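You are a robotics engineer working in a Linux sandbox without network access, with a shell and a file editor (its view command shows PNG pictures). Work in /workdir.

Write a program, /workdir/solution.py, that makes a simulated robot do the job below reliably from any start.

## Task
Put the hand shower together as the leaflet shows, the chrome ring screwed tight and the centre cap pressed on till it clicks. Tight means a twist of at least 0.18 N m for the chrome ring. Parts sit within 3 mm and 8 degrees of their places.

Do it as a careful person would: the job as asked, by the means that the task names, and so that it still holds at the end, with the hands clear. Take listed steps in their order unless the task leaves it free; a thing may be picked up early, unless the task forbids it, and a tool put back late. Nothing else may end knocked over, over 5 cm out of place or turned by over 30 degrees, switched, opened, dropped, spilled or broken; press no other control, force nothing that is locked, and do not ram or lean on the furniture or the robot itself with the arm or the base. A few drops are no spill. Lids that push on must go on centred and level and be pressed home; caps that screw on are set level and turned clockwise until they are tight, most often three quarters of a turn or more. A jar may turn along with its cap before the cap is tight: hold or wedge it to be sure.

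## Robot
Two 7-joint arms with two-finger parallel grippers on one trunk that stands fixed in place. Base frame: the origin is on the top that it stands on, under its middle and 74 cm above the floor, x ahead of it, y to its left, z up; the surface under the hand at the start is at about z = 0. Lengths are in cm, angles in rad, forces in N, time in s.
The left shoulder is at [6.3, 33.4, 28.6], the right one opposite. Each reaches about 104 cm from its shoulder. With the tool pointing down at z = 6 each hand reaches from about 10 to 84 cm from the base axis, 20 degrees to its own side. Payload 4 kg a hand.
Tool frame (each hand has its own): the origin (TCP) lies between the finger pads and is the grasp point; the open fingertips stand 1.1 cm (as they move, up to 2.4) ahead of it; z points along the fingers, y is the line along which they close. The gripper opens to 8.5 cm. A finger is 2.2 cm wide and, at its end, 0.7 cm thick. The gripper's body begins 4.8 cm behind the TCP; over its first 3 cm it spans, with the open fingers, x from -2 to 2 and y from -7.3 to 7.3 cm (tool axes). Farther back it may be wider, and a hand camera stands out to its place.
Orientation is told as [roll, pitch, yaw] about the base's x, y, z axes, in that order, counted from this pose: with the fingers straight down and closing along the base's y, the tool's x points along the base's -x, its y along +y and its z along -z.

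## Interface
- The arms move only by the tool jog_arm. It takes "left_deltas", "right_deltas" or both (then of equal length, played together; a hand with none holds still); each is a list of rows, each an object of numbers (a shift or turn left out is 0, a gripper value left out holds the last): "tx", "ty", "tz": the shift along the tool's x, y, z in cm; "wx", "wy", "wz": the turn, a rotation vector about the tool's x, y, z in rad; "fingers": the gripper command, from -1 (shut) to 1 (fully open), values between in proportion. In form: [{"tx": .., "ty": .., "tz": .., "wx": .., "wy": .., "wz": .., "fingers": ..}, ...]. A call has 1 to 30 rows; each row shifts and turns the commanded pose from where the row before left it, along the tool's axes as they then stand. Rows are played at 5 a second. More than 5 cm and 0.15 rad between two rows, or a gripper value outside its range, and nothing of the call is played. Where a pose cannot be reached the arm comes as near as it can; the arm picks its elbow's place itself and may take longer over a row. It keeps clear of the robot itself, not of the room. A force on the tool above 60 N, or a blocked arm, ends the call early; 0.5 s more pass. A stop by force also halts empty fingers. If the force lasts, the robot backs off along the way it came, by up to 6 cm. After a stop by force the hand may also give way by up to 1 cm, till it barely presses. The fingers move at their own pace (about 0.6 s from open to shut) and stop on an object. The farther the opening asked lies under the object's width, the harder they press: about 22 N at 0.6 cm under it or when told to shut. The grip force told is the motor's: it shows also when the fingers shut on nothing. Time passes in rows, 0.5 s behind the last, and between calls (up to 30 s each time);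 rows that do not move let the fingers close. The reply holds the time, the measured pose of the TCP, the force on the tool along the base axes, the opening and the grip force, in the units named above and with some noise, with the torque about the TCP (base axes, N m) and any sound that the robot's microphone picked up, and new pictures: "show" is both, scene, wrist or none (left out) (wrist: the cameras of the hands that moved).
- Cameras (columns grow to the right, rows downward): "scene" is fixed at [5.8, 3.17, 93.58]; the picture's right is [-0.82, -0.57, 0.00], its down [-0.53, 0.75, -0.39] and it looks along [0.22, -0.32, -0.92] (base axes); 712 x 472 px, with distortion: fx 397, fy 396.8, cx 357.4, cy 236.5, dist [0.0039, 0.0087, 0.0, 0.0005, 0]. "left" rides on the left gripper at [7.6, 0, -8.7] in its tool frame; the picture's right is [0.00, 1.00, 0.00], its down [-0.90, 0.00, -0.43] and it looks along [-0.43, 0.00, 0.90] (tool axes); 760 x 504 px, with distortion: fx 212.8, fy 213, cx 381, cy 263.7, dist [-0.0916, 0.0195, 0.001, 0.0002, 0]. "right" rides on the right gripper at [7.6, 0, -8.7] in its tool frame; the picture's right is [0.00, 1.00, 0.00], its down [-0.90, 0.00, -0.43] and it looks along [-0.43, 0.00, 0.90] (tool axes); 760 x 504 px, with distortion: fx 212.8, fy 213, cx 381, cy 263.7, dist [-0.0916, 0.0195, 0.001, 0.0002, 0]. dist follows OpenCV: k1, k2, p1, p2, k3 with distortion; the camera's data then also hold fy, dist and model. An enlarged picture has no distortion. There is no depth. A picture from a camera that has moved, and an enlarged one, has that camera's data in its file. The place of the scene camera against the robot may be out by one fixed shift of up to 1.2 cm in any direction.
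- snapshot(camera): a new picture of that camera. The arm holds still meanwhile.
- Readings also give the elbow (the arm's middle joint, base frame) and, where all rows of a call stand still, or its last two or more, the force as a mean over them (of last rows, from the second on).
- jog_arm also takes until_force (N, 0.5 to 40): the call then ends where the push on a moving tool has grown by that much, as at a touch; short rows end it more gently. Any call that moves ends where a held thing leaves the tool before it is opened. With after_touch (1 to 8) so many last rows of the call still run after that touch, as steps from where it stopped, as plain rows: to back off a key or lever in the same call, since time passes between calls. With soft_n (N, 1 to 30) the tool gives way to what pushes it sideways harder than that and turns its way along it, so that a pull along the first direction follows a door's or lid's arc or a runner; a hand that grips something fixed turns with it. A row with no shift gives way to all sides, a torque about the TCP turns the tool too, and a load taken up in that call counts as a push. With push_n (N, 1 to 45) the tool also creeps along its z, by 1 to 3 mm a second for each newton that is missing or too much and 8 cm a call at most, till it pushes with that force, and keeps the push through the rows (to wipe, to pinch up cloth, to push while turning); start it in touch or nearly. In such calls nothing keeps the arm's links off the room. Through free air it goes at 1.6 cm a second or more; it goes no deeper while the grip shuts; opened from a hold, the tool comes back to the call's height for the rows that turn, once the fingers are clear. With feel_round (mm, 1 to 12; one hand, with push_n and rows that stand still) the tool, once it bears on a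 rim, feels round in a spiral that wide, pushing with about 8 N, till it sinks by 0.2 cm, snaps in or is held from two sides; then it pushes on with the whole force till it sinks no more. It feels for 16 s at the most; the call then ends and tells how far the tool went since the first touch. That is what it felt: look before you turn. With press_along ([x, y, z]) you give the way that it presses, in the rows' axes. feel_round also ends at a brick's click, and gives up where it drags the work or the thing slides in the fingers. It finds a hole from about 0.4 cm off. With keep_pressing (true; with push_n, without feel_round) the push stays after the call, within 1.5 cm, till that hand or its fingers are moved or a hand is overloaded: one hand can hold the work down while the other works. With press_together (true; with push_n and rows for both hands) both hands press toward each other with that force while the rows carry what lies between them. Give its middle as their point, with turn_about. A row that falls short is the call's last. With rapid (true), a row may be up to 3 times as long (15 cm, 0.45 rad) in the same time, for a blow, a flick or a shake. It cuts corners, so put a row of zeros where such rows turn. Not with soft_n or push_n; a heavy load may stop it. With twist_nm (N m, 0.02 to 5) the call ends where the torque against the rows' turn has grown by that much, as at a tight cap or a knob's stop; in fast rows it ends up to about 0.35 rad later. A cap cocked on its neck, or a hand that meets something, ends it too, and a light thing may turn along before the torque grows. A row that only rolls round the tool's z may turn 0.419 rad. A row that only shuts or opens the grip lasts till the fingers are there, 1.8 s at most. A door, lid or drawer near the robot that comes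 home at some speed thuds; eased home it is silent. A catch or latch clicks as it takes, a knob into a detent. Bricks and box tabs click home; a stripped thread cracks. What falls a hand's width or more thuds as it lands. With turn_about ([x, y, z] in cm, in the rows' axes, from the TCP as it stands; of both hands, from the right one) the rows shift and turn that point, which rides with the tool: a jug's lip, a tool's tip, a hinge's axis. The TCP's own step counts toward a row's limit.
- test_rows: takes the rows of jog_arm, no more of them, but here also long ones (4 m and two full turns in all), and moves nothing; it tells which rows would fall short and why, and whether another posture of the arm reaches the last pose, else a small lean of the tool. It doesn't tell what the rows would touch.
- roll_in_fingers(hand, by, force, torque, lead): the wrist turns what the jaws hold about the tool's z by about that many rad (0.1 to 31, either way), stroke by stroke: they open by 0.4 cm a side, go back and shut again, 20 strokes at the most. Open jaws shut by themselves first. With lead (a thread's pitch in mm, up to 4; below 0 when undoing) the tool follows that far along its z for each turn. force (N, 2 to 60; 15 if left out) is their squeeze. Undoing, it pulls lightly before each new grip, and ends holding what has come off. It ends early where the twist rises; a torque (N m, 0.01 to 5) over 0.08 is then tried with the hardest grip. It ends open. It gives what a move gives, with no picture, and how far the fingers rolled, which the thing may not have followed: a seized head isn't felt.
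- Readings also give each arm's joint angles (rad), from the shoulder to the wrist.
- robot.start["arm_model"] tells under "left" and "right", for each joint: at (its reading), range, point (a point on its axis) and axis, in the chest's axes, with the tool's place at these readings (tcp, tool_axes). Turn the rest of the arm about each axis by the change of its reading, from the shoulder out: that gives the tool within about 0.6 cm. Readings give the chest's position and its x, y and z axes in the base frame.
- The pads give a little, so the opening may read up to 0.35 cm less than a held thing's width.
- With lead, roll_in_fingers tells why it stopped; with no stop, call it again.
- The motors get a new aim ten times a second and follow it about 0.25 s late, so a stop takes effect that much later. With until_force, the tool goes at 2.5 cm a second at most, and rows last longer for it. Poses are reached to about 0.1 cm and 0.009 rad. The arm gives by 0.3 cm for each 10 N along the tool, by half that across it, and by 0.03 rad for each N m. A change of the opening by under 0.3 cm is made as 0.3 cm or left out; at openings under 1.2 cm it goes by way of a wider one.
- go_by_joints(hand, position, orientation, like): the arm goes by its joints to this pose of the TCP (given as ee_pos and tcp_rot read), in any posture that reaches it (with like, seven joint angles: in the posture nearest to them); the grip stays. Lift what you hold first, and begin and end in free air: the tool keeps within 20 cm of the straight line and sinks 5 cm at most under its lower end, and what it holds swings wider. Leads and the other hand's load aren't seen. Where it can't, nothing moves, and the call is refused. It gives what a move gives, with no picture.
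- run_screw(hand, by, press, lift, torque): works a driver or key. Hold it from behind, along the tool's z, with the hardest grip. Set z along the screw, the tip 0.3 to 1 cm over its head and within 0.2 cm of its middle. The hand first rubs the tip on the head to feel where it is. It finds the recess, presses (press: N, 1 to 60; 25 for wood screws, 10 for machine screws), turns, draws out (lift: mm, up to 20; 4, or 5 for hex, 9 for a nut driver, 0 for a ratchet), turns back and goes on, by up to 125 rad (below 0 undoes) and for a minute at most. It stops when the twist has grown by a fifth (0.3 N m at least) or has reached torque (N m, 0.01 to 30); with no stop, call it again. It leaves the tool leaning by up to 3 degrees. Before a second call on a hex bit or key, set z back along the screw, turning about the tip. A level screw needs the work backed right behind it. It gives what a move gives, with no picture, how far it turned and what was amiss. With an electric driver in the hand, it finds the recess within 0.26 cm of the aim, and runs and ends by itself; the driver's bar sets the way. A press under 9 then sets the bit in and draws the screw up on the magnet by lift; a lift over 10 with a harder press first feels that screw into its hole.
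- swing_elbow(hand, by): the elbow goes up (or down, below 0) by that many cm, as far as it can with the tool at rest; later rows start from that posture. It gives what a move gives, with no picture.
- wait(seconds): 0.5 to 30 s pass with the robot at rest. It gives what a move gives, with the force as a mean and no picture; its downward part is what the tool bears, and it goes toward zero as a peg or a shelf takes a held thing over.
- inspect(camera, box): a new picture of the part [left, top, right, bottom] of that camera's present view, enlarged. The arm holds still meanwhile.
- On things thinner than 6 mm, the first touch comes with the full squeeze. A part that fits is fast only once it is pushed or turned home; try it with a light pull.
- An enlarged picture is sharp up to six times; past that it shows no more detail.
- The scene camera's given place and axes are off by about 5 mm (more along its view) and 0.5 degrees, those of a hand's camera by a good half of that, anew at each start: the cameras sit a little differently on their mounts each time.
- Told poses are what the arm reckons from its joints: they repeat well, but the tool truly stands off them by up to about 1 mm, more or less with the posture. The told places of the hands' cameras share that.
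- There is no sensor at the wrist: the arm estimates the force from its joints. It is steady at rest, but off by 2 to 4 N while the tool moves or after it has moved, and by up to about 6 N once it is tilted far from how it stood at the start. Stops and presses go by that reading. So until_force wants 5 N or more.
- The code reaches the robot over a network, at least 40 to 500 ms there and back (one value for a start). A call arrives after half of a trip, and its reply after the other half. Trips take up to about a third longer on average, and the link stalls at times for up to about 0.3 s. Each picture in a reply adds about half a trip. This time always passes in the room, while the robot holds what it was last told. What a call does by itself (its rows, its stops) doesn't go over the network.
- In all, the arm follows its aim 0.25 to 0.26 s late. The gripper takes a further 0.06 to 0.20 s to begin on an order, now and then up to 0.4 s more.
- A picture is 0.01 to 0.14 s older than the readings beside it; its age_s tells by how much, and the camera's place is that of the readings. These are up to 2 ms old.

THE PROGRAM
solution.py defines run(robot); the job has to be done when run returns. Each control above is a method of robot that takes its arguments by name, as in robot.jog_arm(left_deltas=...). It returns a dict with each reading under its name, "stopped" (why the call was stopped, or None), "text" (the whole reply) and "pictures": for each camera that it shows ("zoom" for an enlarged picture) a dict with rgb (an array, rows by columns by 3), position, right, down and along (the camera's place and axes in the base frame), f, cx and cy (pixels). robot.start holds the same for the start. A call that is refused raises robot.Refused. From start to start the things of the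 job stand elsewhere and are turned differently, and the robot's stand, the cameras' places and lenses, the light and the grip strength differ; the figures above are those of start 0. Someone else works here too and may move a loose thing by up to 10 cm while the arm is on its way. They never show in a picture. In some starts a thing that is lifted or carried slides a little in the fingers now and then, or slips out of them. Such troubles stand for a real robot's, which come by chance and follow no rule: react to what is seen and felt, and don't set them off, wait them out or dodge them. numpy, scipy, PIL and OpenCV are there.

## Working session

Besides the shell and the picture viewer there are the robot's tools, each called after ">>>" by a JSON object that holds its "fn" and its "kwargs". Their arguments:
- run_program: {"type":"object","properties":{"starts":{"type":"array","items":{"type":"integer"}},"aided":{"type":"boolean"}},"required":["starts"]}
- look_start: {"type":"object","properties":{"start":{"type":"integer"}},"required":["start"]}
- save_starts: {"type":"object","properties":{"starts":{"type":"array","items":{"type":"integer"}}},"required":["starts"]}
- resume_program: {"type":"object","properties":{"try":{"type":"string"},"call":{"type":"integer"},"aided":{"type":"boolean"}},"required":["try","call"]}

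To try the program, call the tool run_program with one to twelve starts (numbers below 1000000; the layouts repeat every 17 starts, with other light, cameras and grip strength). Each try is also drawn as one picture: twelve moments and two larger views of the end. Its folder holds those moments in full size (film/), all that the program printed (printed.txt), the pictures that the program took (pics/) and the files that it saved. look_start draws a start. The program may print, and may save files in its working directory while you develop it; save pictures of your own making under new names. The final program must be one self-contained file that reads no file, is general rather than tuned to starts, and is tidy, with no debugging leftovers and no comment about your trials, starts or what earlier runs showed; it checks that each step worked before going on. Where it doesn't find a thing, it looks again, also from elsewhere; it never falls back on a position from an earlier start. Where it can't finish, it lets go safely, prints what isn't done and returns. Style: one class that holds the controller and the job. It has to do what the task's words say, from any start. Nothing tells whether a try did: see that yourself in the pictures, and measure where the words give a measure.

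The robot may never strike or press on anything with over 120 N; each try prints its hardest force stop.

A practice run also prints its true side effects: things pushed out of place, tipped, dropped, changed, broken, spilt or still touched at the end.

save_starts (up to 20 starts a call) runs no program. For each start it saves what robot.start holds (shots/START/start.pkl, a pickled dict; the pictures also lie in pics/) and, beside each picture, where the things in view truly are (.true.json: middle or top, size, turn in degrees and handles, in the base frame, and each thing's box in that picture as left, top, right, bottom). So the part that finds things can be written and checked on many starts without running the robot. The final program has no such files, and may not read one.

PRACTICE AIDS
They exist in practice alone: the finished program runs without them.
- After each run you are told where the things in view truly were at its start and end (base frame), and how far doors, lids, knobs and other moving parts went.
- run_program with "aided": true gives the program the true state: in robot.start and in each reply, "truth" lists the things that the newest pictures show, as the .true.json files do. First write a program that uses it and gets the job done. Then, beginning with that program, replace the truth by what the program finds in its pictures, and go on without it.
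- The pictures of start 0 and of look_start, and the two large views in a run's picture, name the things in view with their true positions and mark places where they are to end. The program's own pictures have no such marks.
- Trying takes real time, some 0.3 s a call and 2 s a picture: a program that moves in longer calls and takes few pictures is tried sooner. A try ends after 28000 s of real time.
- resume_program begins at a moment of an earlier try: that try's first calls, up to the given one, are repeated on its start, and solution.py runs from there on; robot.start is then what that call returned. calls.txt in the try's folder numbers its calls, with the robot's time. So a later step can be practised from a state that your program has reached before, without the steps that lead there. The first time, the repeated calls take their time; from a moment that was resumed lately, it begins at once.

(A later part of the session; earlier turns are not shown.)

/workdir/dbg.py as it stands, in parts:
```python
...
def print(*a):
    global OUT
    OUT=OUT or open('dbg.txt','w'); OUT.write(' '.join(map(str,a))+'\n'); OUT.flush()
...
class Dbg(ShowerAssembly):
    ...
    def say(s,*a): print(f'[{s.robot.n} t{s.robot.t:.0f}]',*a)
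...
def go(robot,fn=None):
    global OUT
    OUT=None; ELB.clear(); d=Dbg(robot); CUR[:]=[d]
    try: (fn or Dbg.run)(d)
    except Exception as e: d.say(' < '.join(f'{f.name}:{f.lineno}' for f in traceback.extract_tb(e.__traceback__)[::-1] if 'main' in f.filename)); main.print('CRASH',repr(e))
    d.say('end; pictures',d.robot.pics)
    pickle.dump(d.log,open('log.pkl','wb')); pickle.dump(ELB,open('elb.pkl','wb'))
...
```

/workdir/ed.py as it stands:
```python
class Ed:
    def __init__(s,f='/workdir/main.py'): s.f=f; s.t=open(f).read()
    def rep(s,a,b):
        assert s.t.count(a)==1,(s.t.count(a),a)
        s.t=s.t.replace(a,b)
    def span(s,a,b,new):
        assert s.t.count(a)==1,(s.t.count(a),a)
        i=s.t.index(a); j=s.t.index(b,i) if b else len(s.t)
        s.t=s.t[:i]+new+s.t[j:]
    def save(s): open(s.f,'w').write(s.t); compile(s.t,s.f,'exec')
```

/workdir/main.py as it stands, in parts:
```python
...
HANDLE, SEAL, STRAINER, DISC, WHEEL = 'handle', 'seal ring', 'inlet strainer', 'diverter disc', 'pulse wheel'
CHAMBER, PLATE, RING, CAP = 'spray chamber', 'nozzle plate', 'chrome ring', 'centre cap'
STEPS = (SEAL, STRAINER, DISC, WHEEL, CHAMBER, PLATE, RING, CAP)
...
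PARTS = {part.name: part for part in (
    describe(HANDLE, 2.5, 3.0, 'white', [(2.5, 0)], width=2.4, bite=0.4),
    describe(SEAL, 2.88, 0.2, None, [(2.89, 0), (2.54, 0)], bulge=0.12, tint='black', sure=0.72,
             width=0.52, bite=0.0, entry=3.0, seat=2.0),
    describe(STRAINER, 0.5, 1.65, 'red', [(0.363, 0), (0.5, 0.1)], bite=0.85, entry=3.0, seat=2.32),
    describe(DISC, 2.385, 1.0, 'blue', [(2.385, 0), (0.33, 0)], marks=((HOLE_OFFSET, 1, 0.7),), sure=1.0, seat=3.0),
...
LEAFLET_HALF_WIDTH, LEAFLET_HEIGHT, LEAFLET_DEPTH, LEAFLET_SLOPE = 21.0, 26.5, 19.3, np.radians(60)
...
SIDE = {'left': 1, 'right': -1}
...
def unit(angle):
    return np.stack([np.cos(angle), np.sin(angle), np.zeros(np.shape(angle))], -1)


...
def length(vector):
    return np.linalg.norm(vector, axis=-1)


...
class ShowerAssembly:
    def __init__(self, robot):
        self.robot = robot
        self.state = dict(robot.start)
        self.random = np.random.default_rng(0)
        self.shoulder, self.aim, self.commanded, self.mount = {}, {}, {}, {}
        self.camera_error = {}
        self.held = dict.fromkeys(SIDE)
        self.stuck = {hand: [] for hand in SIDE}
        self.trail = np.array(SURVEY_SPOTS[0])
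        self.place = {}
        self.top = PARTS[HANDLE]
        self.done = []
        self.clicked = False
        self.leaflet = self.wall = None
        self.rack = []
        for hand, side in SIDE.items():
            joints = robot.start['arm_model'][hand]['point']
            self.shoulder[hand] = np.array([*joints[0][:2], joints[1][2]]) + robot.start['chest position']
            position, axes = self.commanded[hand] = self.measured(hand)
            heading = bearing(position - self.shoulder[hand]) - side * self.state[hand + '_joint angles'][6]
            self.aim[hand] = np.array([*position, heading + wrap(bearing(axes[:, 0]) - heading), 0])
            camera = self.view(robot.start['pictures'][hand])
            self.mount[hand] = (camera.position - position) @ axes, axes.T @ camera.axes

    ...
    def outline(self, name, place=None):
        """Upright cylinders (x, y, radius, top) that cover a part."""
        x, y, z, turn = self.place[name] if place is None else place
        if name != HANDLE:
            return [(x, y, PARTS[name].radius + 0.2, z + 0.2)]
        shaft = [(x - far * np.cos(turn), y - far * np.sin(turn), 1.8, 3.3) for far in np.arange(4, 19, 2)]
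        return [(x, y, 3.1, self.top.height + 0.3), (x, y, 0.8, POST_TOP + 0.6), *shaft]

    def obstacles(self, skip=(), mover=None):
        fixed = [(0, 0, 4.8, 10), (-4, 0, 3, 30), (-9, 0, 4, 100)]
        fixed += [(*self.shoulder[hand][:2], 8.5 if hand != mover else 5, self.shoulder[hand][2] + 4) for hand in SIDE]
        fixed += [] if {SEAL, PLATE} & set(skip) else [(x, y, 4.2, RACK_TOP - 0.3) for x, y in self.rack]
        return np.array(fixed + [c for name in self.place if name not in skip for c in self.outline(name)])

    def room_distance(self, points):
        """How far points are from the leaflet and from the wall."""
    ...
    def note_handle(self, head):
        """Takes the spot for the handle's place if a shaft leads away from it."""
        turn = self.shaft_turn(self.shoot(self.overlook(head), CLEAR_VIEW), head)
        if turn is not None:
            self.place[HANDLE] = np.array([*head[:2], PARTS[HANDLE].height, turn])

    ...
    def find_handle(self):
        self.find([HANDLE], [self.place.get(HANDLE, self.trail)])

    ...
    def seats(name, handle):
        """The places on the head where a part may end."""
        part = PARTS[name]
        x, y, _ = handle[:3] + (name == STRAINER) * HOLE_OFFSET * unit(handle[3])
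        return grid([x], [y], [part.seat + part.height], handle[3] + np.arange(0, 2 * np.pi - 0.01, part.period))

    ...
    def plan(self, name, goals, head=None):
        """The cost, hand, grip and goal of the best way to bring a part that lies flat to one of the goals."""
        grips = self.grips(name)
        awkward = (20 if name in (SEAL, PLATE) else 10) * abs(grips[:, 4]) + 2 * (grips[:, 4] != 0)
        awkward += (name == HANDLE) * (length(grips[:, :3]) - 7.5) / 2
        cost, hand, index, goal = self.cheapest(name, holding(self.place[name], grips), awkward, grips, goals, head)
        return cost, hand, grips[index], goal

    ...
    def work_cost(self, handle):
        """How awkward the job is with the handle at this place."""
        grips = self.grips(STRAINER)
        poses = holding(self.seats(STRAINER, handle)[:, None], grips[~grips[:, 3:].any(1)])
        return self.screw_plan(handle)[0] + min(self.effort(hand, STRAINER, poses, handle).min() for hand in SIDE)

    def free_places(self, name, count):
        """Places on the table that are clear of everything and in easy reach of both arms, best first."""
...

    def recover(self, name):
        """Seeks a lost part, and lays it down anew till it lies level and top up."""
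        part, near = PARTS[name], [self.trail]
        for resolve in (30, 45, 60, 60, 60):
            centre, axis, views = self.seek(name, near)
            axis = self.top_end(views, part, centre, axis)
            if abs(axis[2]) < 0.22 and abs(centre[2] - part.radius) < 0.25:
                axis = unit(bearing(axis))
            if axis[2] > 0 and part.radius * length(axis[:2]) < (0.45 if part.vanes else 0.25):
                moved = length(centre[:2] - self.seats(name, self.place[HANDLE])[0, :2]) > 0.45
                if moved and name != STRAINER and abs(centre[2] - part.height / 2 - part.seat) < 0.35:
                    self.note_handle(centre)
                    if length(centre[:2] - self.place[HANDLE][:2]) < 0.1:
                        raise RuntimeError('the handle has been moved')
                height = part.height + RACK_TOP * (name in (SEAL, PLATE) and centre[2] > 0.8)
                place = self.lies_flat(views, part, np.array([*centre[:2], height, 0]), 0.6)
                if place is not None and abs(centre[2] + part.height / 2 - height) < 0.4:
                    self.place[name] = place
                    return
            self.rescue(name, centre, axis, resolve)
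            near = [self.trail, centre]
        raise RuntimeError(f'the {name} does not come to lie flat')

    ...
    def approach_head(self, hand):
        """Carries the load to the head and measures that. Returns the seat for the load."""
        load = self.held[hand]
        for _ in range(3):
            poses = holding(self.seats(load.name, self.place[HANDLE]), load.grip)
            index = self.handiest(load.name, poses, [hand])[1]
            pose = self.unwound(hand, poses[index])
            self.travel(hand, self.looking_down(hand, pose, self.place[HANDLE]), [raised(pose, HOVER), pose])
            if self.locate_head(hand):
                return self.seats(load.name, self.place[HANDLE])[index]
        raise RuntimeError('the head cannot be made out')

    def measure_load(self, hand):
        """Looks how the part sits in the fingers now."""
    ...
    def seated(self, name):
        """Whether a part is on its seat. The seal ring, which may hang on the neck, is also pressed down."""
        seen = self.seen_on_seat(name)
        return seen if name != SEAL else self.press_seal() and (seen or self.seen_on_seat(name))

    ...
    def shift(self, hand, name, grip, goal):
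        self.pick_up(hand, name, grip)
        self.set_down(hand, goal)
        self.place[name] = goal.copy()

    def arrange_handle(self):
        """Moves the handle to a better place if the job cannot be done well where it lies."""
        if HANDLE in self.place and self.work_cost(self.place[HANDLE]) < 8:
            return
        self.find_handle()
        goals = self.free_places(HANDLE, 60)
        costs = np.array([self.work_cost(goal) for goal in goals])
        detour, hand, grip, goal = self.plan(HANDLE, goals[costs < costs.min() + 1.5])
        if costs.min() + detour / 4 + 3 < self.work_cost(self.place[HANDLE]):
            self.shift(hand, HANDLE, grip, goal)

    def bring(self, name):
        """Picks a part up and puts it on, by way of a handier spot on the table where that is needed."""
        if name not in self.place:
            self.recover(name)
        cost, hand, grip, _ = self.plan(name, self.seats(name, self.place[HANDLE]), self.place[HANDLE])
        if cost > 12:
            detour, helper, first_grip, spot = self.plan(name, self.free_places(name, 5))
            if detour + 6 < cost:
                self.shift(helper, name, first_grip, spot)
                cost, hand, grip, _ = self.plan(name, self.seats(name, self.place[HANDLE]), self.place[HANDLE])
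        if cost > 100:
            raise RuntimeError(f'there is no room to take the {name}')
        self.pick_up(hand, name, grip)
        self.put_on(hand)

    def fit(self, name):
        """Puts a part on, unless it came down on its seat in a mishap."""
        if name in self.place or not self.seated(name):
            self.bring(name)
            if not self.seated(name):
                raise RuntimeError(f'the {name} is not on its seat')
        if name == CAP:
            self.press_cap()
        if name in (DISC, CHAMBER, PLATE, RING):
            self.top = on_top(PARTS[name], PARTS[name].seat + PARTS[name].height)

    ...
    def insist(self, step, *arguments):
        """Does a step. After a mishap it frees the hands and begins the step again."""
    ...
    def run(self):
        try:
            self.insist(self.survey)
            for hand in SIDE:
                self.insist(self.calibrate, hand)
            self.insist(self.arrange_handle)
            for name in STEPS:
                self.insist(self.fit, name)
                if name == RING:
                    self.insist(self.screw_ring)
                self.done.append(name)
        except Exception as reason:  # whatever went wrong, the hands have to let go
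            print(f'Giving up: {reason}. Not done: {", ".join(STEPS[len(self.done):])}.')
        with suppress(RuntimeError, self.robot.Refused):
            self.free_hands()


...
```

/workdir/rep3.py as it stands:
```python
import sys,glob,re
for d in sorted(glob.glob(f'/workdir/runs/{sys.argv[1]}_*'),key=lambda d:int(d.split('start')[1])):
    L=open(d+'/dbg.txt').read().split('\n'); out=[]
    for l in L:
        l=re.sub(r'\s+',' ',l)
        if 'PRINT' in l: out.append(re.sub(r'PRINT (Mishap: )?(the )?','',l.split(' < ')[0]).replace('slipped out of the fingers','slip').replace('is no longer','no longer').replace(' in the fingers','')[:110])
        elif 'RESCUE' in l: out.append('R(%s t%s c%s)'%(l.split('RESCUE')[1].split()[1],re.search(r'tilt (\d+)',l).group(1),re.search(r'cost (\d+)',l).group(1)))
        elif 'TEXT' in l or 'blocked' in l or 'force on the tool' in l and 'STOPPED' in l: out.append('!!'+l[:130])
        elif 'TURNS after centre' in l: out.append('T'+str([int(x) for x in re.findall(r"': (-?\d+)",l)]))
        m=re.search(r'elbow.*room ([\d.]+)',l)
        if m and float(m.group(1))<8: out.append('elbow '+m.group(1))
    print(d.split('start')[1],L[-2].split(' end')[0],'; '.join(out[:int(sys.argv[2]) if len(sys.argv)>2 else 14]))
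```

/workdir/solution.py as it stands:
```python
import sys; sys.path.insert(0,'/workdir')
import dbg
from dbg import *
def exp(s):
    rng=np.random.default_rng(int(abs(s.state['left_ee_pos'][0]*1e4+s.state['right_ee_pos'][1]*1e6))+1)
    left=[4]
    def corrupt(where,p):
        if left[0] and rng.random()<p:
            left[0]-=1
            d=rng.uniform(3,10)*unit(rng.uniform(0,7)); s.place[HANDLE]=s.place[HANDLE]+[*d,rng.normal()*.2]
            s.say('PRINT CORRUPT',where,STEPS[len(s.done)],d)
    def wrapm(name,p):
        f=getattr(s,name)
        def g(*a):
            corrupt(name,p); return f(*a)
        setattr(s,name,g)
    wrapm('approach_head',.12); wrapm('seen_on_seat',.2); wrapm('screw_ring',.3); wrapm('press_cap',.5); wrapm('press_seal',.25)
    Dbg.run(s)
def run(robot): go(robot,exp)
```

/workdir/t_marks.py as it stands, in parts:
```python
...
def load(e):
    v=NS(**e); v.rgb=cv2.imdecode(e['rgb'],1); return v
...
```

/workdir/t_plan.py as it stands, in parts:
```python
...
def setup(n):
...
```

```bash
cd /workdir; python - <<'E'
from ed import Ed
e=Ed()
e.rep("""        self.rack = []
""","""        self.rack = []
        self.bearable_cost = 8
""")
e.rep("""    def arrange_handle(self):
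        \"\"\"Moves the handle to a better place if the job cannot be done well where it lies.\"\"\"
        if HANDLE in self.place and self.work_cost(self.place[HANDLE]) < 8:
            return
        self.find_handle()
""","""    def handle_lies_badly(self):
        \"\"\"Whether the handle is still bare, and lost or lying where the job cannot be done well.\"\"\"
        return not self.done and (HANDLE not in self.place or self.work_cost(self.place[HANDLE]) > self.bearable_cost)

    def arrange_handle(self):
        \"\"\"Moves the handle to a better place, if there is one.\"\"\"
        self.find_handle()
""")
e.rep("""            self.shift(hand, HANDLE, grip, goal)

""","""            self.shift(hand, HANDLE, grip, goal)
        self.bearable_cost = max(self.work_cost(self.place[HANDLE]) + 5, 8)

""")
e.rep("""            self.recover(name)
        cost, hand, grip, _ =""","""            self.recover(name)
        if self.handle_lies_badly():
            self.arrange_handle()
        cost, hand, grip, _ =""")
e.rep("""        if name in self.place or not self.seated(name):
""","""        if name in self.place or self.handle_lies_badly() or not self.seated(name):
""")
e.rep("""            self.insist(self.arrange_handle)
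""","")
e.rep("""                return self.seats(load.name, self.place[HANDLE])[index]
""","""                return self.seats(load.name, self.place[HANDLE])[index]
            if self.handle_lies_badly():
                raise RuntimeError('the handle has been moved to an awkward place')
""")
e.rep("""                moved = length(centre[:2] - self.seats(name, self.place[HANDLE])[0, :2]) > 0.45
                if moved and name != STRAINER and abs(centre[2] - part.height / 2 - part.seat) < 0.35:
                    self.note_handle(centre)
                    if length(centre[:2] - self.place[HANDLE][:2]) < 0.1:
                        raise RuntimeError('the handle has been moved')
""","""                if abs(centre[2] - part.height / 2 - part.seat) < 0.35:
                    self.check_handle_under(name, centre)
""")
e.rep("""    def recover(self, name):
""","""    def check_handle_under(self, name, centre):
        \"\"\"A part that lies as high as its seat, but elsewhere, may ride on a handle that has been moved.\"\"\"
        def off_seat():
            return length(centre[:2] - self.seats(name, self.place[HANDLE])[0, :2]) > 0.45

        if off_seat():
            if name == STRAINER:
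                self.find_handle()
            else:
                self.note_handle(centre)
            if not off_seat():
                raise RuntimeError('the handle has been moved')

    def recover(self, name):
""")
e.save()
E
grep -n "work_cost" -r t_*.py | head -3; python - <<'E'
import pickle,time,numpy as np,sys
sys.path.insert(0,'/workdir')
from main import *
M=pickle.load(open('/workdir/runs/050_start1/mishap1.pkl','rb'))
S=ShowerAssembly.__new__(ShowerAssembly); vars(S).update(M)
t=time.time(); print(S.work_cost(S.place[HANDLE]),time.time()-t)
E
```

```text
t_plan.py:16:    A=setup(n); t0=time.time(); c=A.work_cost(A.place[HANDLE]); sp=A.screw_plan(A.place[HANDLE])
t_plan.py:19:        goals=A.free_places(HANDLE,60); costs=np.array([A.work_cost(g) for g in goals]); goals=goals[costs<costs.min()+2]
164.10019665317256 0.09705924987792969
```

```bash
cd /workdir; cat > exp_move2.py <<'E'
import sys; sys.path.insert(0,'/workdir')
import dbg
from dbg import *
def exp(s):
    s.insist(s.survey)
    for h in SIDE: s.insist(s.calibrate,h)
    goals=s.free_places(HANDLE,60); costs=np.array([s.work_cost(g) for g in goals])
    ok=goals[(costs<7)&(length(goals[:,:2]-s.place[HANDLE][:2])>3)]
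    s.say('PRINT CORRUPT true cost %.0f'%s.work_cost(s.place[HANDLE]))
    if len(ok): s.place[HANDLE]=ok[length((ok-s.place[HANDLE])[:,:2]).argmin()].copy()
    for name in STEPS[:2]:
        s.insist(s.fit,name); s.done.append(name)
    s.say('PRINT end cost %.0f'%s.work_cost(s.place[HANDLE]))
def run(robot): go(robot,exp)
E
cp exp_move2.py solution.py
```

```text
(no output)
```

>>> {"fn": "run_program", "kwargs": {"starts": [3,4,7,113,8,0], "aided": true}}

```text
start 3: the program ran to its end; ended at 295 s after 201 calls; force stops 0; side effects: none; picture: runs/051_start3/film.png
truly, at the start (base frame, cm): shower handle middle [18.8, -14.8, 3.4], turned 86.0 degrees; seal ring middle [21.2, 15.6, 1.3], turned -45.0 degrees; inlet strainer middle [37.0, 7.3, 0.8], turned -176.0 degrees; diverter disc middle [9.5, 20.7, 0.5], turned -116.0 degrees; pulse wheel middle [34.2, 26.4, 0.5], turned -62.0 degrees; spray chamber middle [46.4, -17.3, 0.7], turned 147.0 degrees; nozzle plate middle [26.9, 9.9, 1.4], turned -45.0 degrees; chrome ring middle [60.0, -28.6, 1.8], turned 90.0 degrees; centre cap middle [39.9, -20.0, 0.6], turned 173.0 degrees; leaflet middle [59.4, 10.5, 13.3], turned -46.0 degrees
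truly, at the end (base frame, cm): shower handle middle [21.2, -12.1, 3.4], turned 151.0 degrees; seal ring middle [28.3, -16.1, 2.2], turned -72.0 degrees; inlet strainer middle [29.4, -16.7, 3.1], turned -161.0 degrees; diverter disc middle [9.5, 20.7, 0.5], turned -116.0 degrees; pulse wheel middle [34.2, 26.4, 0.5], turned -62.0 degrees; spray chamber middle [46.4, -17.3, 0.7], turned 147.0 degrees; nozzle plate middle [26.9, 9.9, 1.4], turned -45.0 degrees; chrome ring middle [60.0, -28.6, 1.8], turned 90.0 degrees; centre cap middle [39.9, -20.0, 0.6], turned 173.0 degrees; leaflet middle [59.4, 10.5, 13.3], turned -46.0 degrees

start 4: the program ran to its end; ended at 466 s after 314 calls; force stops 0; side effects: none; picture: runs/051_start4/film.png
truly, at the start (base frame, cm): shower handle middle [19.7, -12.6, 3.4], turned 85.0 degrees; seal ring middle [36.0, 6.0, 1.3], turned -90.0 degrees; inlet strainer middle [25.9, -22.3, 0.8], turned 88.0 degrees; diverter disc middle [23.6, 17.0, 0.5], turned -7.0 degrees; pulse wheel middle [35.4, 14.4, 0.5], turned 147.0 degrees; spray chamber middle [17.8, -52.5, 0.7], turned 71.0 degrees; nozzle plate middle [36.0, -2.0, 1.4], turned -90.0 degrees; chrome ring middle [31.5, -54.7, 1.8], turned -126.0 degrees; centre cap middle [29.1, -36.8, 0.6], turned 161.0 degrees; leaflet middle [56.1, -25.6, 13.3], turned -97.0 degrees
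truly, at the end (base frame, cm): shower handle middle [16.0, -12.0, 3.4], turned -180.0 degrees; seal ring middle [24.1, -12.0, 2.2], turned 153.0 degrees; inlet strainer middle [25.4, -12.0, 3.1], turned 164.0 degrees; diverter disc middle [23.6, 17.0, 0.5], turned -7.0 degrees; pulse wheel middle [35.4, 14.4, 0.5], turned 147.0 degrees; spray chamber middle [17.8, -52.5, 0.7], turned 71.0 degrees; nozzle plate middle [36.0, -2.0, 1.4], turned -90.0 degrees; chrome ring middle [31.5, -54.7, 1.8], turned -126.0 degrees; centre cap middle [29.1, -36.8, 0.6], turned 161.0 degrees; leaflet middle [56.1, -25.6, 13.3], turned -97.0 degrees

start 7: the program ran to its end; ended at 335 s after 225 calls; force stops 0; side effects: none; picture: runs/051_start7/film.png
truly, at the start (base frame, cm): shower handle middle [67.2, 2.0, 3.4], turned 31.0 degrees; seal ring middle [29.5, 10.4, 1.3], turned 0.0 degrees; inlet strainer middle [18.8, 15.0, 0.8], turned 133.0 degrees; diverter disc middle [50.3, -4.6, 0.5], turned 96.0 degrees; pulse wheel middle [50.5, 5.2, 0.5], turned -111.0 degrees; spray chamber middle [89.3, 3.0, 0.7], turned -155.0 degrees; nozzle plate middle [37.0, 12.2, 1.4], turned 0.0 degrees; chrome ring middle [47.9, 14.7, 1.8], turned 18.0 degrees; centre cap middle [84.3, -13.7, 0.6], turned 126.0 degrees; leaflet middle [59.9, 30.5, 13.3], turned 1.0 degrees
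truly, at the end (base frame, cm): shower handle middle [33.3, -23.9, 3.4], turned -62.0 degrees; seal ring middle [29.5, -16.8, 2.2], turned -33.0 degrees; inlet strainer middle [28.9, -15.6, 3.1], turned 175.0 degrees; diverter disc middle [50.3, -4.6, 0.5], turned 96.0 degrees; pulse wheel middle [50.5, 5.2, 0.5], turned -111.0 degrees; spray chamber middle [89.3, 3.0, 0.7], turned -155.0 degrees; nozzle plate middle [37.0, 12.2, 1.4], turned 0.0 degrees; chrome ring middle [47.9, 14.7, 1.8], turned 18.0 degrees; centre cap middle [84.3, -13.7, 0.6], turned 126.0 degrees

start 113: the program ran to its end; ended at 368 s after 237 calls; force stops 0; side effects: none; picture: runs/051_start113/film.png
truly, at the start (base frame, cm): shower handle middle [31.2, -25.2, 3.4], turned 6.0 degrees; seal ring middle [36.7, 10.5, 1.3], turned -92.0 degrees; inlet strainer middle [18.4, -5.3, 0.8], turned 170.0 degrees; diverter disc middle [19.7, 13.9, 0.5], turned 23.0 degrees; pulse wheel middle [12.1, -7.0, 0.5], turned -104.0 degrees; spray chamber middle [14.9, -15.2, 0.7], turned -154.0 degrees; nozzle plate middle [36.0, 3.0, 1.4], turned -90.0 degrees; chrome ring middle [30.3, -49.7, 1.8], turned -150.0 degrees; centre cap middle [23.5, -32.9, 0.6], turned -22.0 degrees; leaflet middle [56.1, -15.8, 13.3], turned -88.0 degrees
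truly, at the end (base frame, cm): shower handle middle [35.9, -30.8, 3.4], turned -60.0 degrees; seal ring middle [31.9, -23.8, 2.2], turned -124.0 degrees; inlet strainer middle [31.3, -22.6, 3.1], turned 128.0 degrees; diverter disc middle [14.6, 9.1, 0.5], turned 34.0 degrees; pulse wheel middle [12.1, -7.0, 0.5], turned -104.0 degrees; spray chamber middle [14.9, -15.2, 0.7], turned -154.0 degrees; nozzle plate middle [36.0, 3.0, 1.4], turned -90.0 degrees; chrome ring middle [30.3, -49.7, 1.8], turned -150.0 degrees; centre cap middle [23.5, -32.9, 0.6], turned -22.0 degrees; leaflet middle [56.1, -15.8, 13.3], turned -88.0 degrees

start 8: the program ran to its end; ended at 253 s after 201 calls; force stops 0; side effects: none; picture: runs/051_start8/film.png
truly, at the start (base frame, cm): shower handle middle [16.5, -17.7, 3.4], turned -126.0 degrees; seal ring middle [17.7, 19.1, 1.3], turned -45.0 degrees; inlet strainer middle [28.7, -17.0, 0.8], turned 32.0 degrees; diverter disc middle [27.8, 27.8, 0.5], turned 41.0 degrees; pulse wheel middle [38.4, -0.2, 0.5], turned 129.0 degrees; spray chamber middle [46.4, -21.8, 0.7], turned -72.0 degrees; nozzle plate middle [22.7, 12.8, 1.4], turned -46.0 degrees; chrome ring middle [39.2, -12.1, 1.8], turned 127.0 degrees; centre cap middle [28.7, -31.1, 0.6], turned 149.0 degrees; leaflet middle [56.1, 8.1, 13.3], turned -45.0 degrees
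truly, at the end (base frame, cm): shower handle middle [16.0, -12.0, 3.4], turned -179.0 degrees; seal ring middle [24.0, -12.0, 2.2], turned -76.0 degrees; inlet strainer middle [25.3, -11.9, 3.1], turned 77.0 degrees; diverter disc middle [27.8, 27.8, 0.5], turned 41.0 degrees; pulse wheel middle [38.4, -0.2, 0.5], turned 129.0 degrees; spray chamber middle [46.4, -21.8, 0.7], turned -72.0 degrees; nozzle plate middle [22.7, 12.8, 1.4], turned -46.0 degrees; chrome ring middle [39.2, -12.1, 1.8], turned 127.0 degrees; centre cap middle [28.7, -31.1, 0.6], turned 149.0 degrees; leaflet middle [56.1, 8.1, 13.3], turned -45.0 degrees

start 0: the program ran to its end; ended at 412 s after 233 calls; force stops 0; side effects: none; picture: runs/051_start0/film.png
truly, at the start (base frame, cm): shower handle middle [20.5, -18.8, 3.4], turned 132.0 degrees; seal ring middle [36.0, 6.0, 1.3], turned -90.0 degrees; inlet strainer middle [44.1, -16.5, 0.8], turned -159.0 degrees; diverter disc middle [21.2, 8.5, 0.5], turned -74.0 degrees; pulse wheel middle [27.8, 5.0, 0.5], turned -76.0 degrees; spray chamber middle [37.0, -26.3, 0.7], turned -40.0 degrees; nozzle plate middle [36.3, -1.9, 1.4], turned -87.0 degrees; chrome ring middle [35.7, -36.3, 1.8], turned -53.0 degrees; centre cap middle [30.8, -53.4, 0.6], turned 124.0 degrees; leaflet middle [58.8, -31.5, 13.3], turned -88.0 degrees
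truly, at the end (base frame, cm): shower handle middle [25.0, -12.0, 3.4], turned 150.0 degrees; seal ring middle [31.9, -16.1, 2.2], turned 76.0 degrees; inlet strainer middle [33.1, -16.8, 3.1], turned 170.0 degrees; diverter disc middle [21.2, 8.5, 0.5], turned -74.0 degrees; pulse wheel middle [27.8, 5.0, 0.5], turned -76.0 degrees; spray chamber middle [36.4, -26.5, 0.7], turned -40.0 degrees; nozzle plate middle [36.3, -1.9, 1.4], turned -87.0 degrees; chrome ring middle [35.7, -36.3, 1.8], turned -53.0 degrees; centre cap middle [30.8, -53.4, 0.6], turned 124.0 degrees; leaflet middle [58.8, -31.5, 13.3], turned -88.0 degrees
```

```bash
cd /workdir; python rep3.py 051 30 2>&1 | cut -c1-900; cp main.py main_v12.py; awk 'length>120{print FILENAME":"FNR": "length}' main.py | wc -l; python -m pyflakes main.py 2>&1 | head
```

```text
0 [233 t411] [82 t118] CORRUPT true cost 25; handle has been moved to an awkward place. approach_head:1278; seal ring slip. check_load:1169; R(ring t18 c12); [233 t411] end cost 2
3 [201 t295] [82 t106] CORRUPT true cost 1233; handle has been moved to an awkward place. approach_head:1278; [201 t295] end cost 3
4 [314 t465] [87 t98] CORRUPT true cost 978; seal ring slip. check_load:1169; seal ring slip. check_load:1169; handle has been moved to an awkward place. approach_head:1278; [314 t465] end cost 3
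7 [225 t335] [82 t110] CORRUPT true cost 37; handle has been moved to an awkward place. approach_head:1278; [225 t335] end cost 2
8 [201 t253] [75 t78] CORRUPT true cost 479; handle has been moved to an awkward place. approach_head:1278; [201 t253] end cost 3
113 [237 t368] pictures of the right camera do not agree. calibrate:965; [118 t162] CORRUPT true cost 772; handle has been moved to an awkward place. approach_head:1278; [237 t368] end cost 2
12
python3.13: No module named pyflakes
```

```bash
cd /workdir; cat t_plan.py; ls shots | head -80 | tr '\n' ' '; python - <<'E'
import json,glob
f=glob.glob('/workdir/shots/34/pics/*scene*.true.json')[0]
print(open(f).read()[:900])
E
```

```text
import pickle,numpy as np,time,sys
from types import SimpleNamespace as NS
from main import *
from lay import truth
def setup(n):
    s=pickle.load(open(f'/workdir/shots/{n}/start.pkl','rb')); A=ShowerAssembly(NS(start=s))
    A.map_room([A.view(p) for p in s['pictures'].values()])
    for k,t in truth(n).items():
        c=np.array(t['centre']); a=np.radians(t['yaw'])
        if k=='shower handle': A.place[HANDLE]=np.array([*(c-8.05*unit(a))[:2],3,a+np.pi])
        elif k!='leaflet': A.place[k]=np.array([*c[:2],PARTS[k].height+1.1*(k in(SEAL,PLATE)),a+np.pi*(k==DISC)])
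    A.rack=[A.place[k][:2] for k in (SEAL,PLATE)]
    return A
if __name__=='__main__':
  for n in map(int,sys.argv[1:]) if sys.argv[1:] else range(17):
    A=setup(n); t0=time.time(); c=A.work_cost(A.place[HANDLE]); sp=A.screw_plan(A.place[HANDLE])
    print(f'--- {n} head',A.place[HANDLE].round(1),'work %.1f screw %.1f %s span %.1f'%(c,sp[0],sp[1],sp[2][0,3]-sp[2][1,3]),sp[3].round(2),'%.2fs'%(time.time()-t0))
    if c>=8:
        goals=A.free_places(HANDLE,60); costs=np.array([A.work_cost(g) for g in goals]); goals=goals[costs<costs.min()+2]
        d,h,g,goal=A.plan(HANDLE,goals)
        print('   move: min work %.1f detour %.1f'%(costs.min(),d),h,g.round(2),goal.round(1),'%.1fs'%(time.time()-t0))
        if costs.min()+d/4+3<c: A.place[HANDLE]=goal
    out=[]
    for name in STEPS:
        c,h,g,_=A.plan(name,A.seats(name,A.place[HANDLE]),A.place[HANDLE]); s='%s %s %.1f l%.2f'%(name.split()[-1][:4] if name!=SEAL else 'seal',h[0],c,g[4])
        if c>12:
            spots=A.free_places(name,5); d,h,g,spot=A.plan(name,spots); s+=' [stage %s %.1f l%.2f'%(h[0],d,g[4])
            if d+6<c:
                A.place[name]=spot
                c,h,g,_=A.plan(name,A.seats(name,A.place[HANDLE]),A.place[HANDLE]); s+=' then %s %.1f'%(h[0],c)
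            s+=']'
        out.append(s); del A.place[name]
    print('   ',' | '.join(out),'%.1fs'%(time.time()-t0))
0 1 10 11 12 13 14 15 16 17 18 19 2 20 21 22 23 24 25 26 27 28 29 3 30 31 32 33 4 5 54 57 6 64 65 66 67 68 69 7 70 71 72 73 74 75 76 77 78 79 8 80 81 82 83 9 Traceback (most recent call last):
  File "<stdin>", line 2, in <module>
IndexError: list index out of range
```

```bash
cd /workdir; cat lay.py | head -30; cat > t_lay.py <<'E'
from t_plan import *
import matplotlib; matplotlib.use('Agg'); import matplotlib.pyplot as plt
fig,ax=plt.subplots(1,2,figsize=(16,8))
for n in range(17):
    A=setup(n); f,a=A.leaflet; R=np.array([unit(a)[:2],unit(a+np.pi/2)[:2]])
    T=lambda p:(np.asarray(p)[...,:2]-f[:2])@R.T
    P=np.array([A.place[k][:2] for k in STEPS]); 
    q=T(P); ax[0].scatter(q[[1,2,3,4,6,7],1],q[[1,2,3,4,6,7],0],c='b',s=10); ax[0].scatter(q[[0,5],1],q[[0,5],0],c='k',s=20)
    o=T(np.array(A.outline(HANDLE))); ax[0].plot(o[:,1],o[:,0],'r'); b=T(np.array([[0,0],[6,0]])); ax[0].plot(b[:,1],b[:,0],'g'); ax[0].text(b[0,1],b[0,0],str(n))
    ax[1].scatter(-P[:,1],P[:,0],c='b',s=10); o=np.array(A.outline(HANDLE)); ax[1].plot(-o[:,1],o[:,0],'r')
    print(n,'wall',(A.wall[0]-f@unit(A.wall[1])).round(1),'shoulder',A.shoulder['left'].round(1))
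ax[0].plot([-21,21],[0,0],'k'); ax[0].axis('equal'); ax[1].axis('equal'); plt.tight_layout(); plt.savefig('v/a.png',dpi=90)
E
python t_lay.py
```

```text
import json,glob,numpy as np,cv2,pickle
def truth(n):
    T={}
    for f in glob.glob(f'/workdir/shots/{n}/pics/*.true.json'):
        j=json.load(open(f))
        for t in (j if isinstance(j,list) else j.get('things',j)): T[t['name']]=t
    return T
if __name__=='__main__':
    print(open('shots/0/pics/000_scene.true.json').read()[:700])
    ims=[]
    col={'seal ring':(0,0,0),'inlet strainer':(0,0,255),'diverter disc':(255,0,0),'pulse wheel':(0,140,255),'spray chamber':(0,160,0),'nozzle plate':(180,180,180),'chrome ring':(90,90,90),'centre cap':(120,0,120)}
    for n in range(17):
        T=truth(n); im=np.full((330,390,3),255,np.uint8)
        P=lambda x,y:(int(195-y*2.7),int(290-x*2.7))
        for y in(-33.4,33.4): cv2.circle(im,P(6.3,y),22,(200,200,200),-1); cv2.circle(im,P(6.3,y),int(73*2.7),(225,225,225),1)
        cv2.circle(im,P(0,0),12,(100,100,100),-1)
        for k,t in T.items():
            c=np.array(t['centre']); a=np.radians(t['yaw']); u=np.array([np.cos(a),np.sin(a),0]); v=np.array([-u[1],u[0],0])
            if k=='leaflet':
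                cv2.polylines(im,[np.array([P(*(c+21*i*u+9.65*j*v)[:2]) for i,j in((1,1),(1,-1),(-1,-1),(-1,1))])],True,(0,100,100),1); cv2.line(im,P(*(c+21*u-9.65*v)[:2]),P(*(c-21*u-9.65*v)[:2]),(0,100,100),3)
            elif k=='shower handle':
                cv2.circle(im,P(*(c-8.05*u)[:2]),8,(200,100,200),-1); cv2.line(im,P(*(c-8*u)[:2]),P(*(c+11*u)[:2]),(200,100,200),6)
            else: cv2.circle(im,P(*c[:2]),max(3,int(t['size'][0]*1.35)),col[k],-1)
        cv2.putText(im,f'{n} ({len(T)})',(5,20),0,.6,(0,0,0),1); cv2.rectangle(im,(0,0),(389,329),(0,0,0),1); ims.append(im)
    ims+=[ims[0]*0+255]*3
    cv2.imwrite('v/a.png',np.vstack([np.hstack(ims[i*5:i*5+5]) for i in range(4)]))
    s=pickle.load(open('shots/0/start.pkl','rb')); print(s.keys()); print(json.dumps(s['arm_model'],default=lambda a:np.asarray(a).tolist()))Traceback (most recent call last):
  File "/workdir/t_lay.py", line 2, in <module>
    import matplotlib; matplotlib.use('Agg'); import matplotlib.pyplot as plt
    ^^^^^^^^^^^^^^^^^
ModuleNotFoundError: No module named 'matplotlib'
```

```bash
cd /workdir; cat > t_lay.py <<'E'
from t_plan import *
im=np.full((700,1500,3),255,np.uint8)
P0=lambda p:(int(370-p[1]*6),int(200-p[0]*6)); P1=lambda p:(int(1120-p[1]*6),int(640-p[0]*6))
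for n in range(17):
    A=setup(n); f,a=A.leaflet; R=np.array([unit(a)[:2],unit(a+np.pi/2)[:2]])
    for P,T in((P0,lambda p:(np.asarray(p)[...,:2]-f[:2])@R.T),(P1,lambda p:np.asarray(p)[...,:2])):
        for k in STEPS: cv2.circle(im,P(T(A.place[k])),5 if k in(SEAL,PLATE) else 3,(0,0,0) if k in(SEAL,PLATE) else (255,0,0),-1)
        o=T(np.array(A.outline(HANDLE))); cv2.line(im,P(o[0]),P(o[-1]),(0,0,255),1); cv2.circle(im,P(o[0]),6,(0,0,255),1)
        b=T(np.array([[0,0],[6,0]])); cv2.line(im,P(b[0]),P(b[1]),(0,160,0),2); cv2.putText(im,str(n),P(b[0]),0,.5,(0,160,0),1)
        e=T(np.array([f+21*unit(a+np.pi/2),f-21*unit(a+np.pi/2)])); cv2.line(im,P(e[0]),P(e[1]),(0,150,150),1)
    print(n,'wall',(A.wall[0]-f@unit(A.wall[1])).round(1),'shoulder',A.shoulder['left'].round(1),end='; ')
cv2.imwrite('v/a.png',im)
E
python t_lay.py
```

```text
0 wall 23.7 shoulder [ 6.  33.  28.6]; 1 wall 24.4 shoulder [ 6.  33.  28.6]; 2 wall 26.4 shoulder [ 6.  33.  28.6]; 3 wall 23.2 shoulder [ 6.  33.  28.6]; 4 wall 27.0 shoulder [ 6.  33.  28.6]; 5 wall 23.5 shoulder [ 6.  33.  28.6]; 6 wall 30.6 shoulder [ 6.  33.  28.6]; 7 wall 27.4 shoulder [ 6.  33.  28.6]; 8 wall 21.0 shoulder [ 6.  33.  28.6]; 9 wall 22.6 shoulder [ 6.  33.  28.6]; 10 wall 22.0 shoulder [ 6.  33.  28.6]; 11 wall 26.5 shoulder [ 6.  33.  28.6]; 12 wall 26.5 shoulder [ 6.  33.  28.6]; 13 wall 23.8 shoulder [ 6.  33.  28.6]; 14 wall 23.6 shoulder [ 6.  33.  28.6]; 15 wall 25.8 shoulder [ 6.  33.  28.6]; 16 wall 24.5 shoulder [ 6.  33.  28.6]; 
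```

View /workdir/v/a.png

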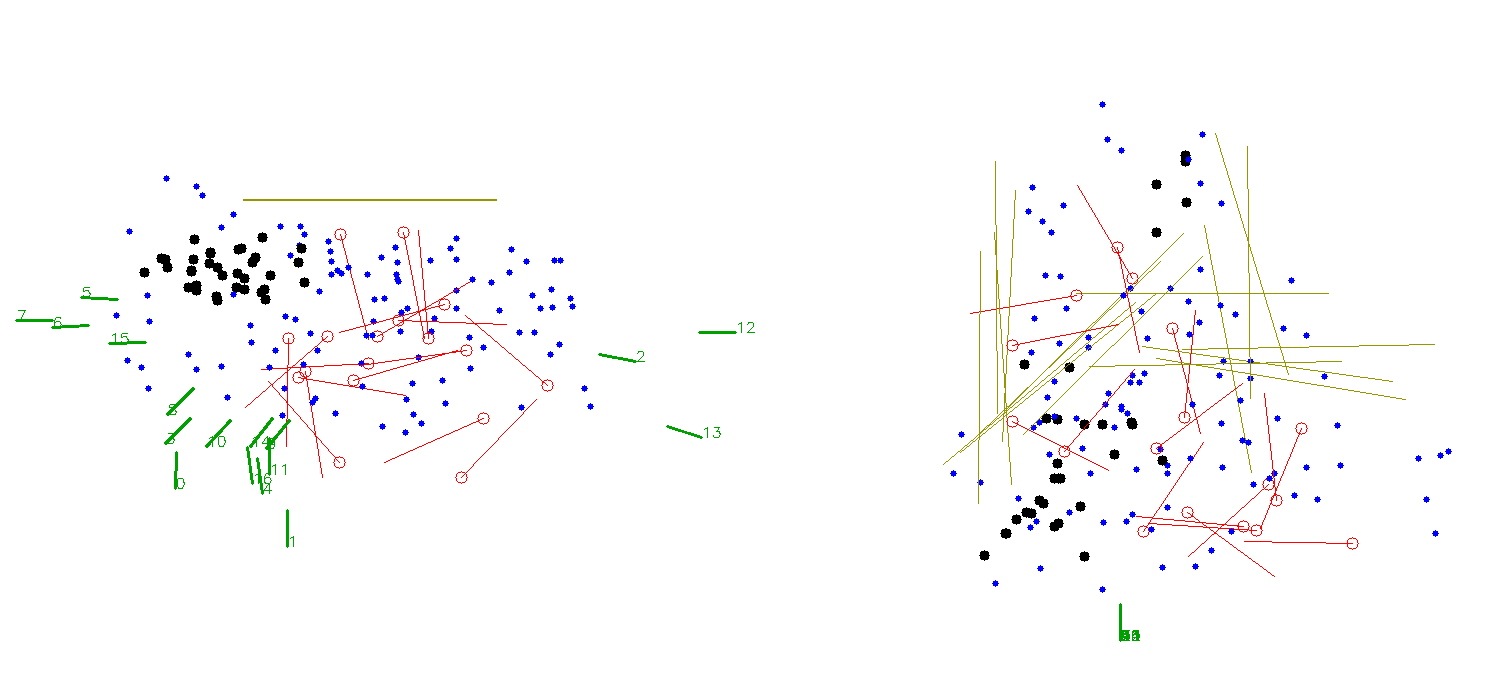

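```bash
cd /workdir; cat > t_syn.py <<'E'
from t_plan import *
rng=np.random.default_rng(int(sys.argv[1])); R=[]
for n in range(17):
    A=setup(n); f,a=A.leaflet; base=dict(A.place)
    for k in range(30):
        name=rng.choice([STRAINER,DISC,WHEEL,CHAMBER,RING,CAP,HANDLE,SEAL,PLATE]); part=PARTS[name]; A.place={k:v for k,v in base.items() if k!=name}
        while True:
            b,s=rng.uniform(-38,4),rng.uniform(-42,42); p=f+b*unit(a)+s*unit(a+np.pi/2); place=np.array([*p[:2],part.height,rng.uniform(0,6.28)])
            o=np.array(A.outline(name,place)); ob=A.obstacles()
            gap=(length(o[:,None,:2]-ob[:,:2])-ob[:,2]-o[:,2:3]).min(); room=(A.room_distance(o[:,:3]*[1,1,0])/np.sin(LEAFLET_SLOPE)-o[:,2]).min()
            if gap>1 and room>1.5 and o[:,0].min()>7 and length(o[:,:2]).max()<90: break
        A.place[name]=place
        goals=A.free_places(name,20 if name==HANDLE else 5)
        c,h,g,_=A.plan(name,goals); R.append((n,name,c,b,s,p[0],p[1],gap,room,g[4]))
c=np.array([r[2] for r in R]); print(len(c),[(t,(c>t).sum()) for t in(12,30,60,100)])
for r in sorted(R,key=lambda r:-r[2])[:32]: print(r[0],r[1],'cost %.0f  b %.0f s %.0f  xy %.0f %.0f gap %.1f room %.1f lean %.2f'%r[2:])
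E
time python t_syn.py 0
```

```text
510 [(12, np.int64(12)), (30, np.int64(3)), (60, np.int64(3)), (100, np.int64(2))]
5 handle cost 2793  b -6 s -40  xy 88 17 gap 20.9 room 19.9 lean 0.75
5 handle cost 314  b -37 s -28  xy 78 -16 gap 12.1 room 35.3 lean 0.60
4 handle cost 62  b -2 s -27  xy 40 -51 gap 3.2 room 4.1 lean 0.30
14 pulse wheel cost 20  b -1 s 42  xy 17 42 gap 4.5 room 21.9 lean -0.45
1 inlet strainer cost 18  b 3 s 23  xy 61 9 gap 10.3 room 1.8 lean -0.15
3 centre cap cost 17  b 4 s 23  xy 39 24 gap 3.2 room 1.5 lean 0.30
7 nozzle plate cost 17  b -29 s -31  xy 90 -8 gap 4.2 room 28.4 lean 0.60
2 handle cost 16  b -23 s -14  xy 30 2 gap 1.3 room 19.7 lean -0.30
2 seal ring cost 15  b -8 s 40  xy 87 -3 gap 3.9 room 20.6 lean 0.45
15 nozzle plate cost 13  b -20 s -40  xy 84 3 gap 11.4 room 27.1 lean 0.45
6 seal ring cost 13  b -31 s -35  xy 87 -14 gap 10.7 room 31.8 lean 0.45
4 handle cost 13  b -24 s -8  xy 21 -29 gap 3.5 room 20.9 lean -0.30
7 seal ring cost 11  b -16 s -22  xy 81 4 gap 1.3 room 13.4 lean 0.30
12 pulse wheel cost 11  b -8 s 26  xy 88 -13 gap 1.3 room 8.5 lean 0.60
6 chrome ring cost 10  b -15 s -36  xy 89 1 gap 17.5 room 20.0 lean 0.60
7 diverter disc cost 10  b -27 s -30  xy 89 -6 gap 3.9 room 26.4 lean 0.60
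13 pulse wheel cost 10  b -17 s 31  xy 89 3 gap 11.0 room 18.8 lean 0.60
13 centre cap cost 10  b -15 s 30  xy 89 1 gap 4.3 room 17.1 lean 0.60
6 inlet strainer cost 10  b -22 s -33  xy 86 -5 gap 3.8 room 25.2 lean 0.45
13 nozzle plate cost 10  b -37 s 31  xy 84 22 gap 12.0 room 36.2 lean 0.30
13 nozzle plate cost 10  b -30 s 30  xy 84 16 gap 7.9 room 29.4 lean 0.30
12 spray chamber cost 10  b -13 s 29  xy 90 -8 gap 2.5 room 13.0 lean 0.60
5 chrome ring cost 10  b -19 s -39  xy 87 3 gap 22.8 room 25.0 lean 0.60
6 seal ring cost 10  b -34 s -30  xy 82 -17 gap 12.9 room 32.5 lean 0.30
11 nozzle plate cost 10  b -24 s -26  xy 23 -43 gap 4.5 room 21.8 lean -0.30
7 nozzle plate cost 9  b -7 s -20  xy 79 13 gap 2.6 room 4.9 lean 0.15
2 chrome ring cost 9  b -14 s 41  xy 86 4 gap 6.6 room 23.9 lean 0.45
7 pulse wheel cost 9  b -6 s -30  xy 89 15 gap 7.5 room 10.0 lean 0.45
5 handle cost 9  b -35 s -33  xy 82 -13 gap 8.7 room 18.0 lean 0.45
16 inlet strainer cost 9  b -31 s 2  xy 13 -20 gap 1.3 room 30.8 lean 0.00
2 seal ring cost 9  b -30 s 40  xy 82 19 gap 5.3 room 34.1 lean 0.15
0 centre cap cost 8  b -32 s -8  xy 17 -40 gap 3.5 room 30.9 lean -0.45
real	1m28.122s
user	1m26.374s
sys	0m2.114s
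```

```bash
cd /workdir; awk 'length>120{print FNR": "$0}' main.py; python - <<'E'
import ast,re
src=open('/workdir/main.py').read(); t=ast.parse(src)
names=[n.name for n in ast.walk(t) if isinstance(n,ast.FunctionDef)]+[x.id for n in t.body if isinstance(n,ast.Assign) for x in ast.walk(n.targets[0]) if isinstance(x,ast.Name)]
print([n for n in names if len(re.findall(r'\b'+n+r'\b',src))<2])
for f in ast.walk(t):
    if isinstance(f,ast.FunctionDef):
        st={x.id for x in ast.walk(f) if isinstance(x,ast.Name) and isinstance(x.ctx,ast.Store)}|{a.arg for a in f.args.args}
        ld={x.id for x in ast.walk(f) if isinstance(x,ast.Name) and isinstance(x.ctx,ast.Load)}
        u=st-ld-{'_'}
        if u: print(f.name,u)
print([f.name for f in ast.walk(t) if isinstance(f,ast.FunctionDef) and not ast.get_docstring(f)])
E
```

```text
341:         """The room that the arm has at each pose, with a row for each kind of limit. `other` is the other arm's body."""
728:         """The axis, pointed out of the part's top. Of parts with nozzles, the views that face an end tell which it is."""
736:         turned = [SimpleNamespace(**{**vars(view), 'position': (view.position - centre) @ frame, 'axes': frame.T @ view.axes})
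777:         """The handle's turn, from its shaft: a band of lengthwise edges with wood on both sides. None if there is none."""
784:             return image[tuple(np.rint((half(offsets) + reach) / cell).astype(int) for half in (np.real, np.imag))].mean(1)
820:             cost += self.random.random(len(poses)) + sum(20 * np.exp(-length(eyes - view.position) / 8) for view in unlike)
884:             return (maps[:, level, a[..., 0], a[..., 1], layer] * maps[:, level, b[..., 0], b[..., 1], 1]).sum(0).mean(-1)
1013:             cost = self.effort(hand, name, poses, None, width) + awkward + 0.02 * length((poses - self.aim[hand])[:, :3])
1064:         awkward += 12 * lean ** 2 + 4 * ends[:, 4] ** 2 + 1000 * small * (touched < 0.4) + 5 * self.random.random(len(lean))
1065:         askew = (40 + 80 * small) * np.maximum(np.arccos(level) - 0.1, 0) * (not by_wall) + 25 * small * (heights - under)
1099:         places = grid(np.arange(20, 58, 4), np.arange(-24, 25, 4), [PARTS[name].height], turns[:12 if name == HANDLE else 1])
1328:             rings = seen[:3] + np.array([[[2.3]], [[2.72]]]) * unit(np.arange(48) * np.pi / 24) + [[[0, 0, 0.7]], [[0] * 3]]
['__init__']
['unit', 'wrap', 'bearing', 'length', 'normalised', 'grid', 'raised', 'risk', 'run', '__init__', 'measured', 'jog', 'set_fingers', 'move', 'lift', 'obstacles', 'clearance', 'view', 'corrected', 'sample', 'tones', 'survey_spots', 'find_handle', 'pick_up', 'check_load', 'release', 'set_down', 'shift', 'run', 'judged', 'band', 'contrast', 'leaflet_score', 'stations', 'misfit', 'off_seat']
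```

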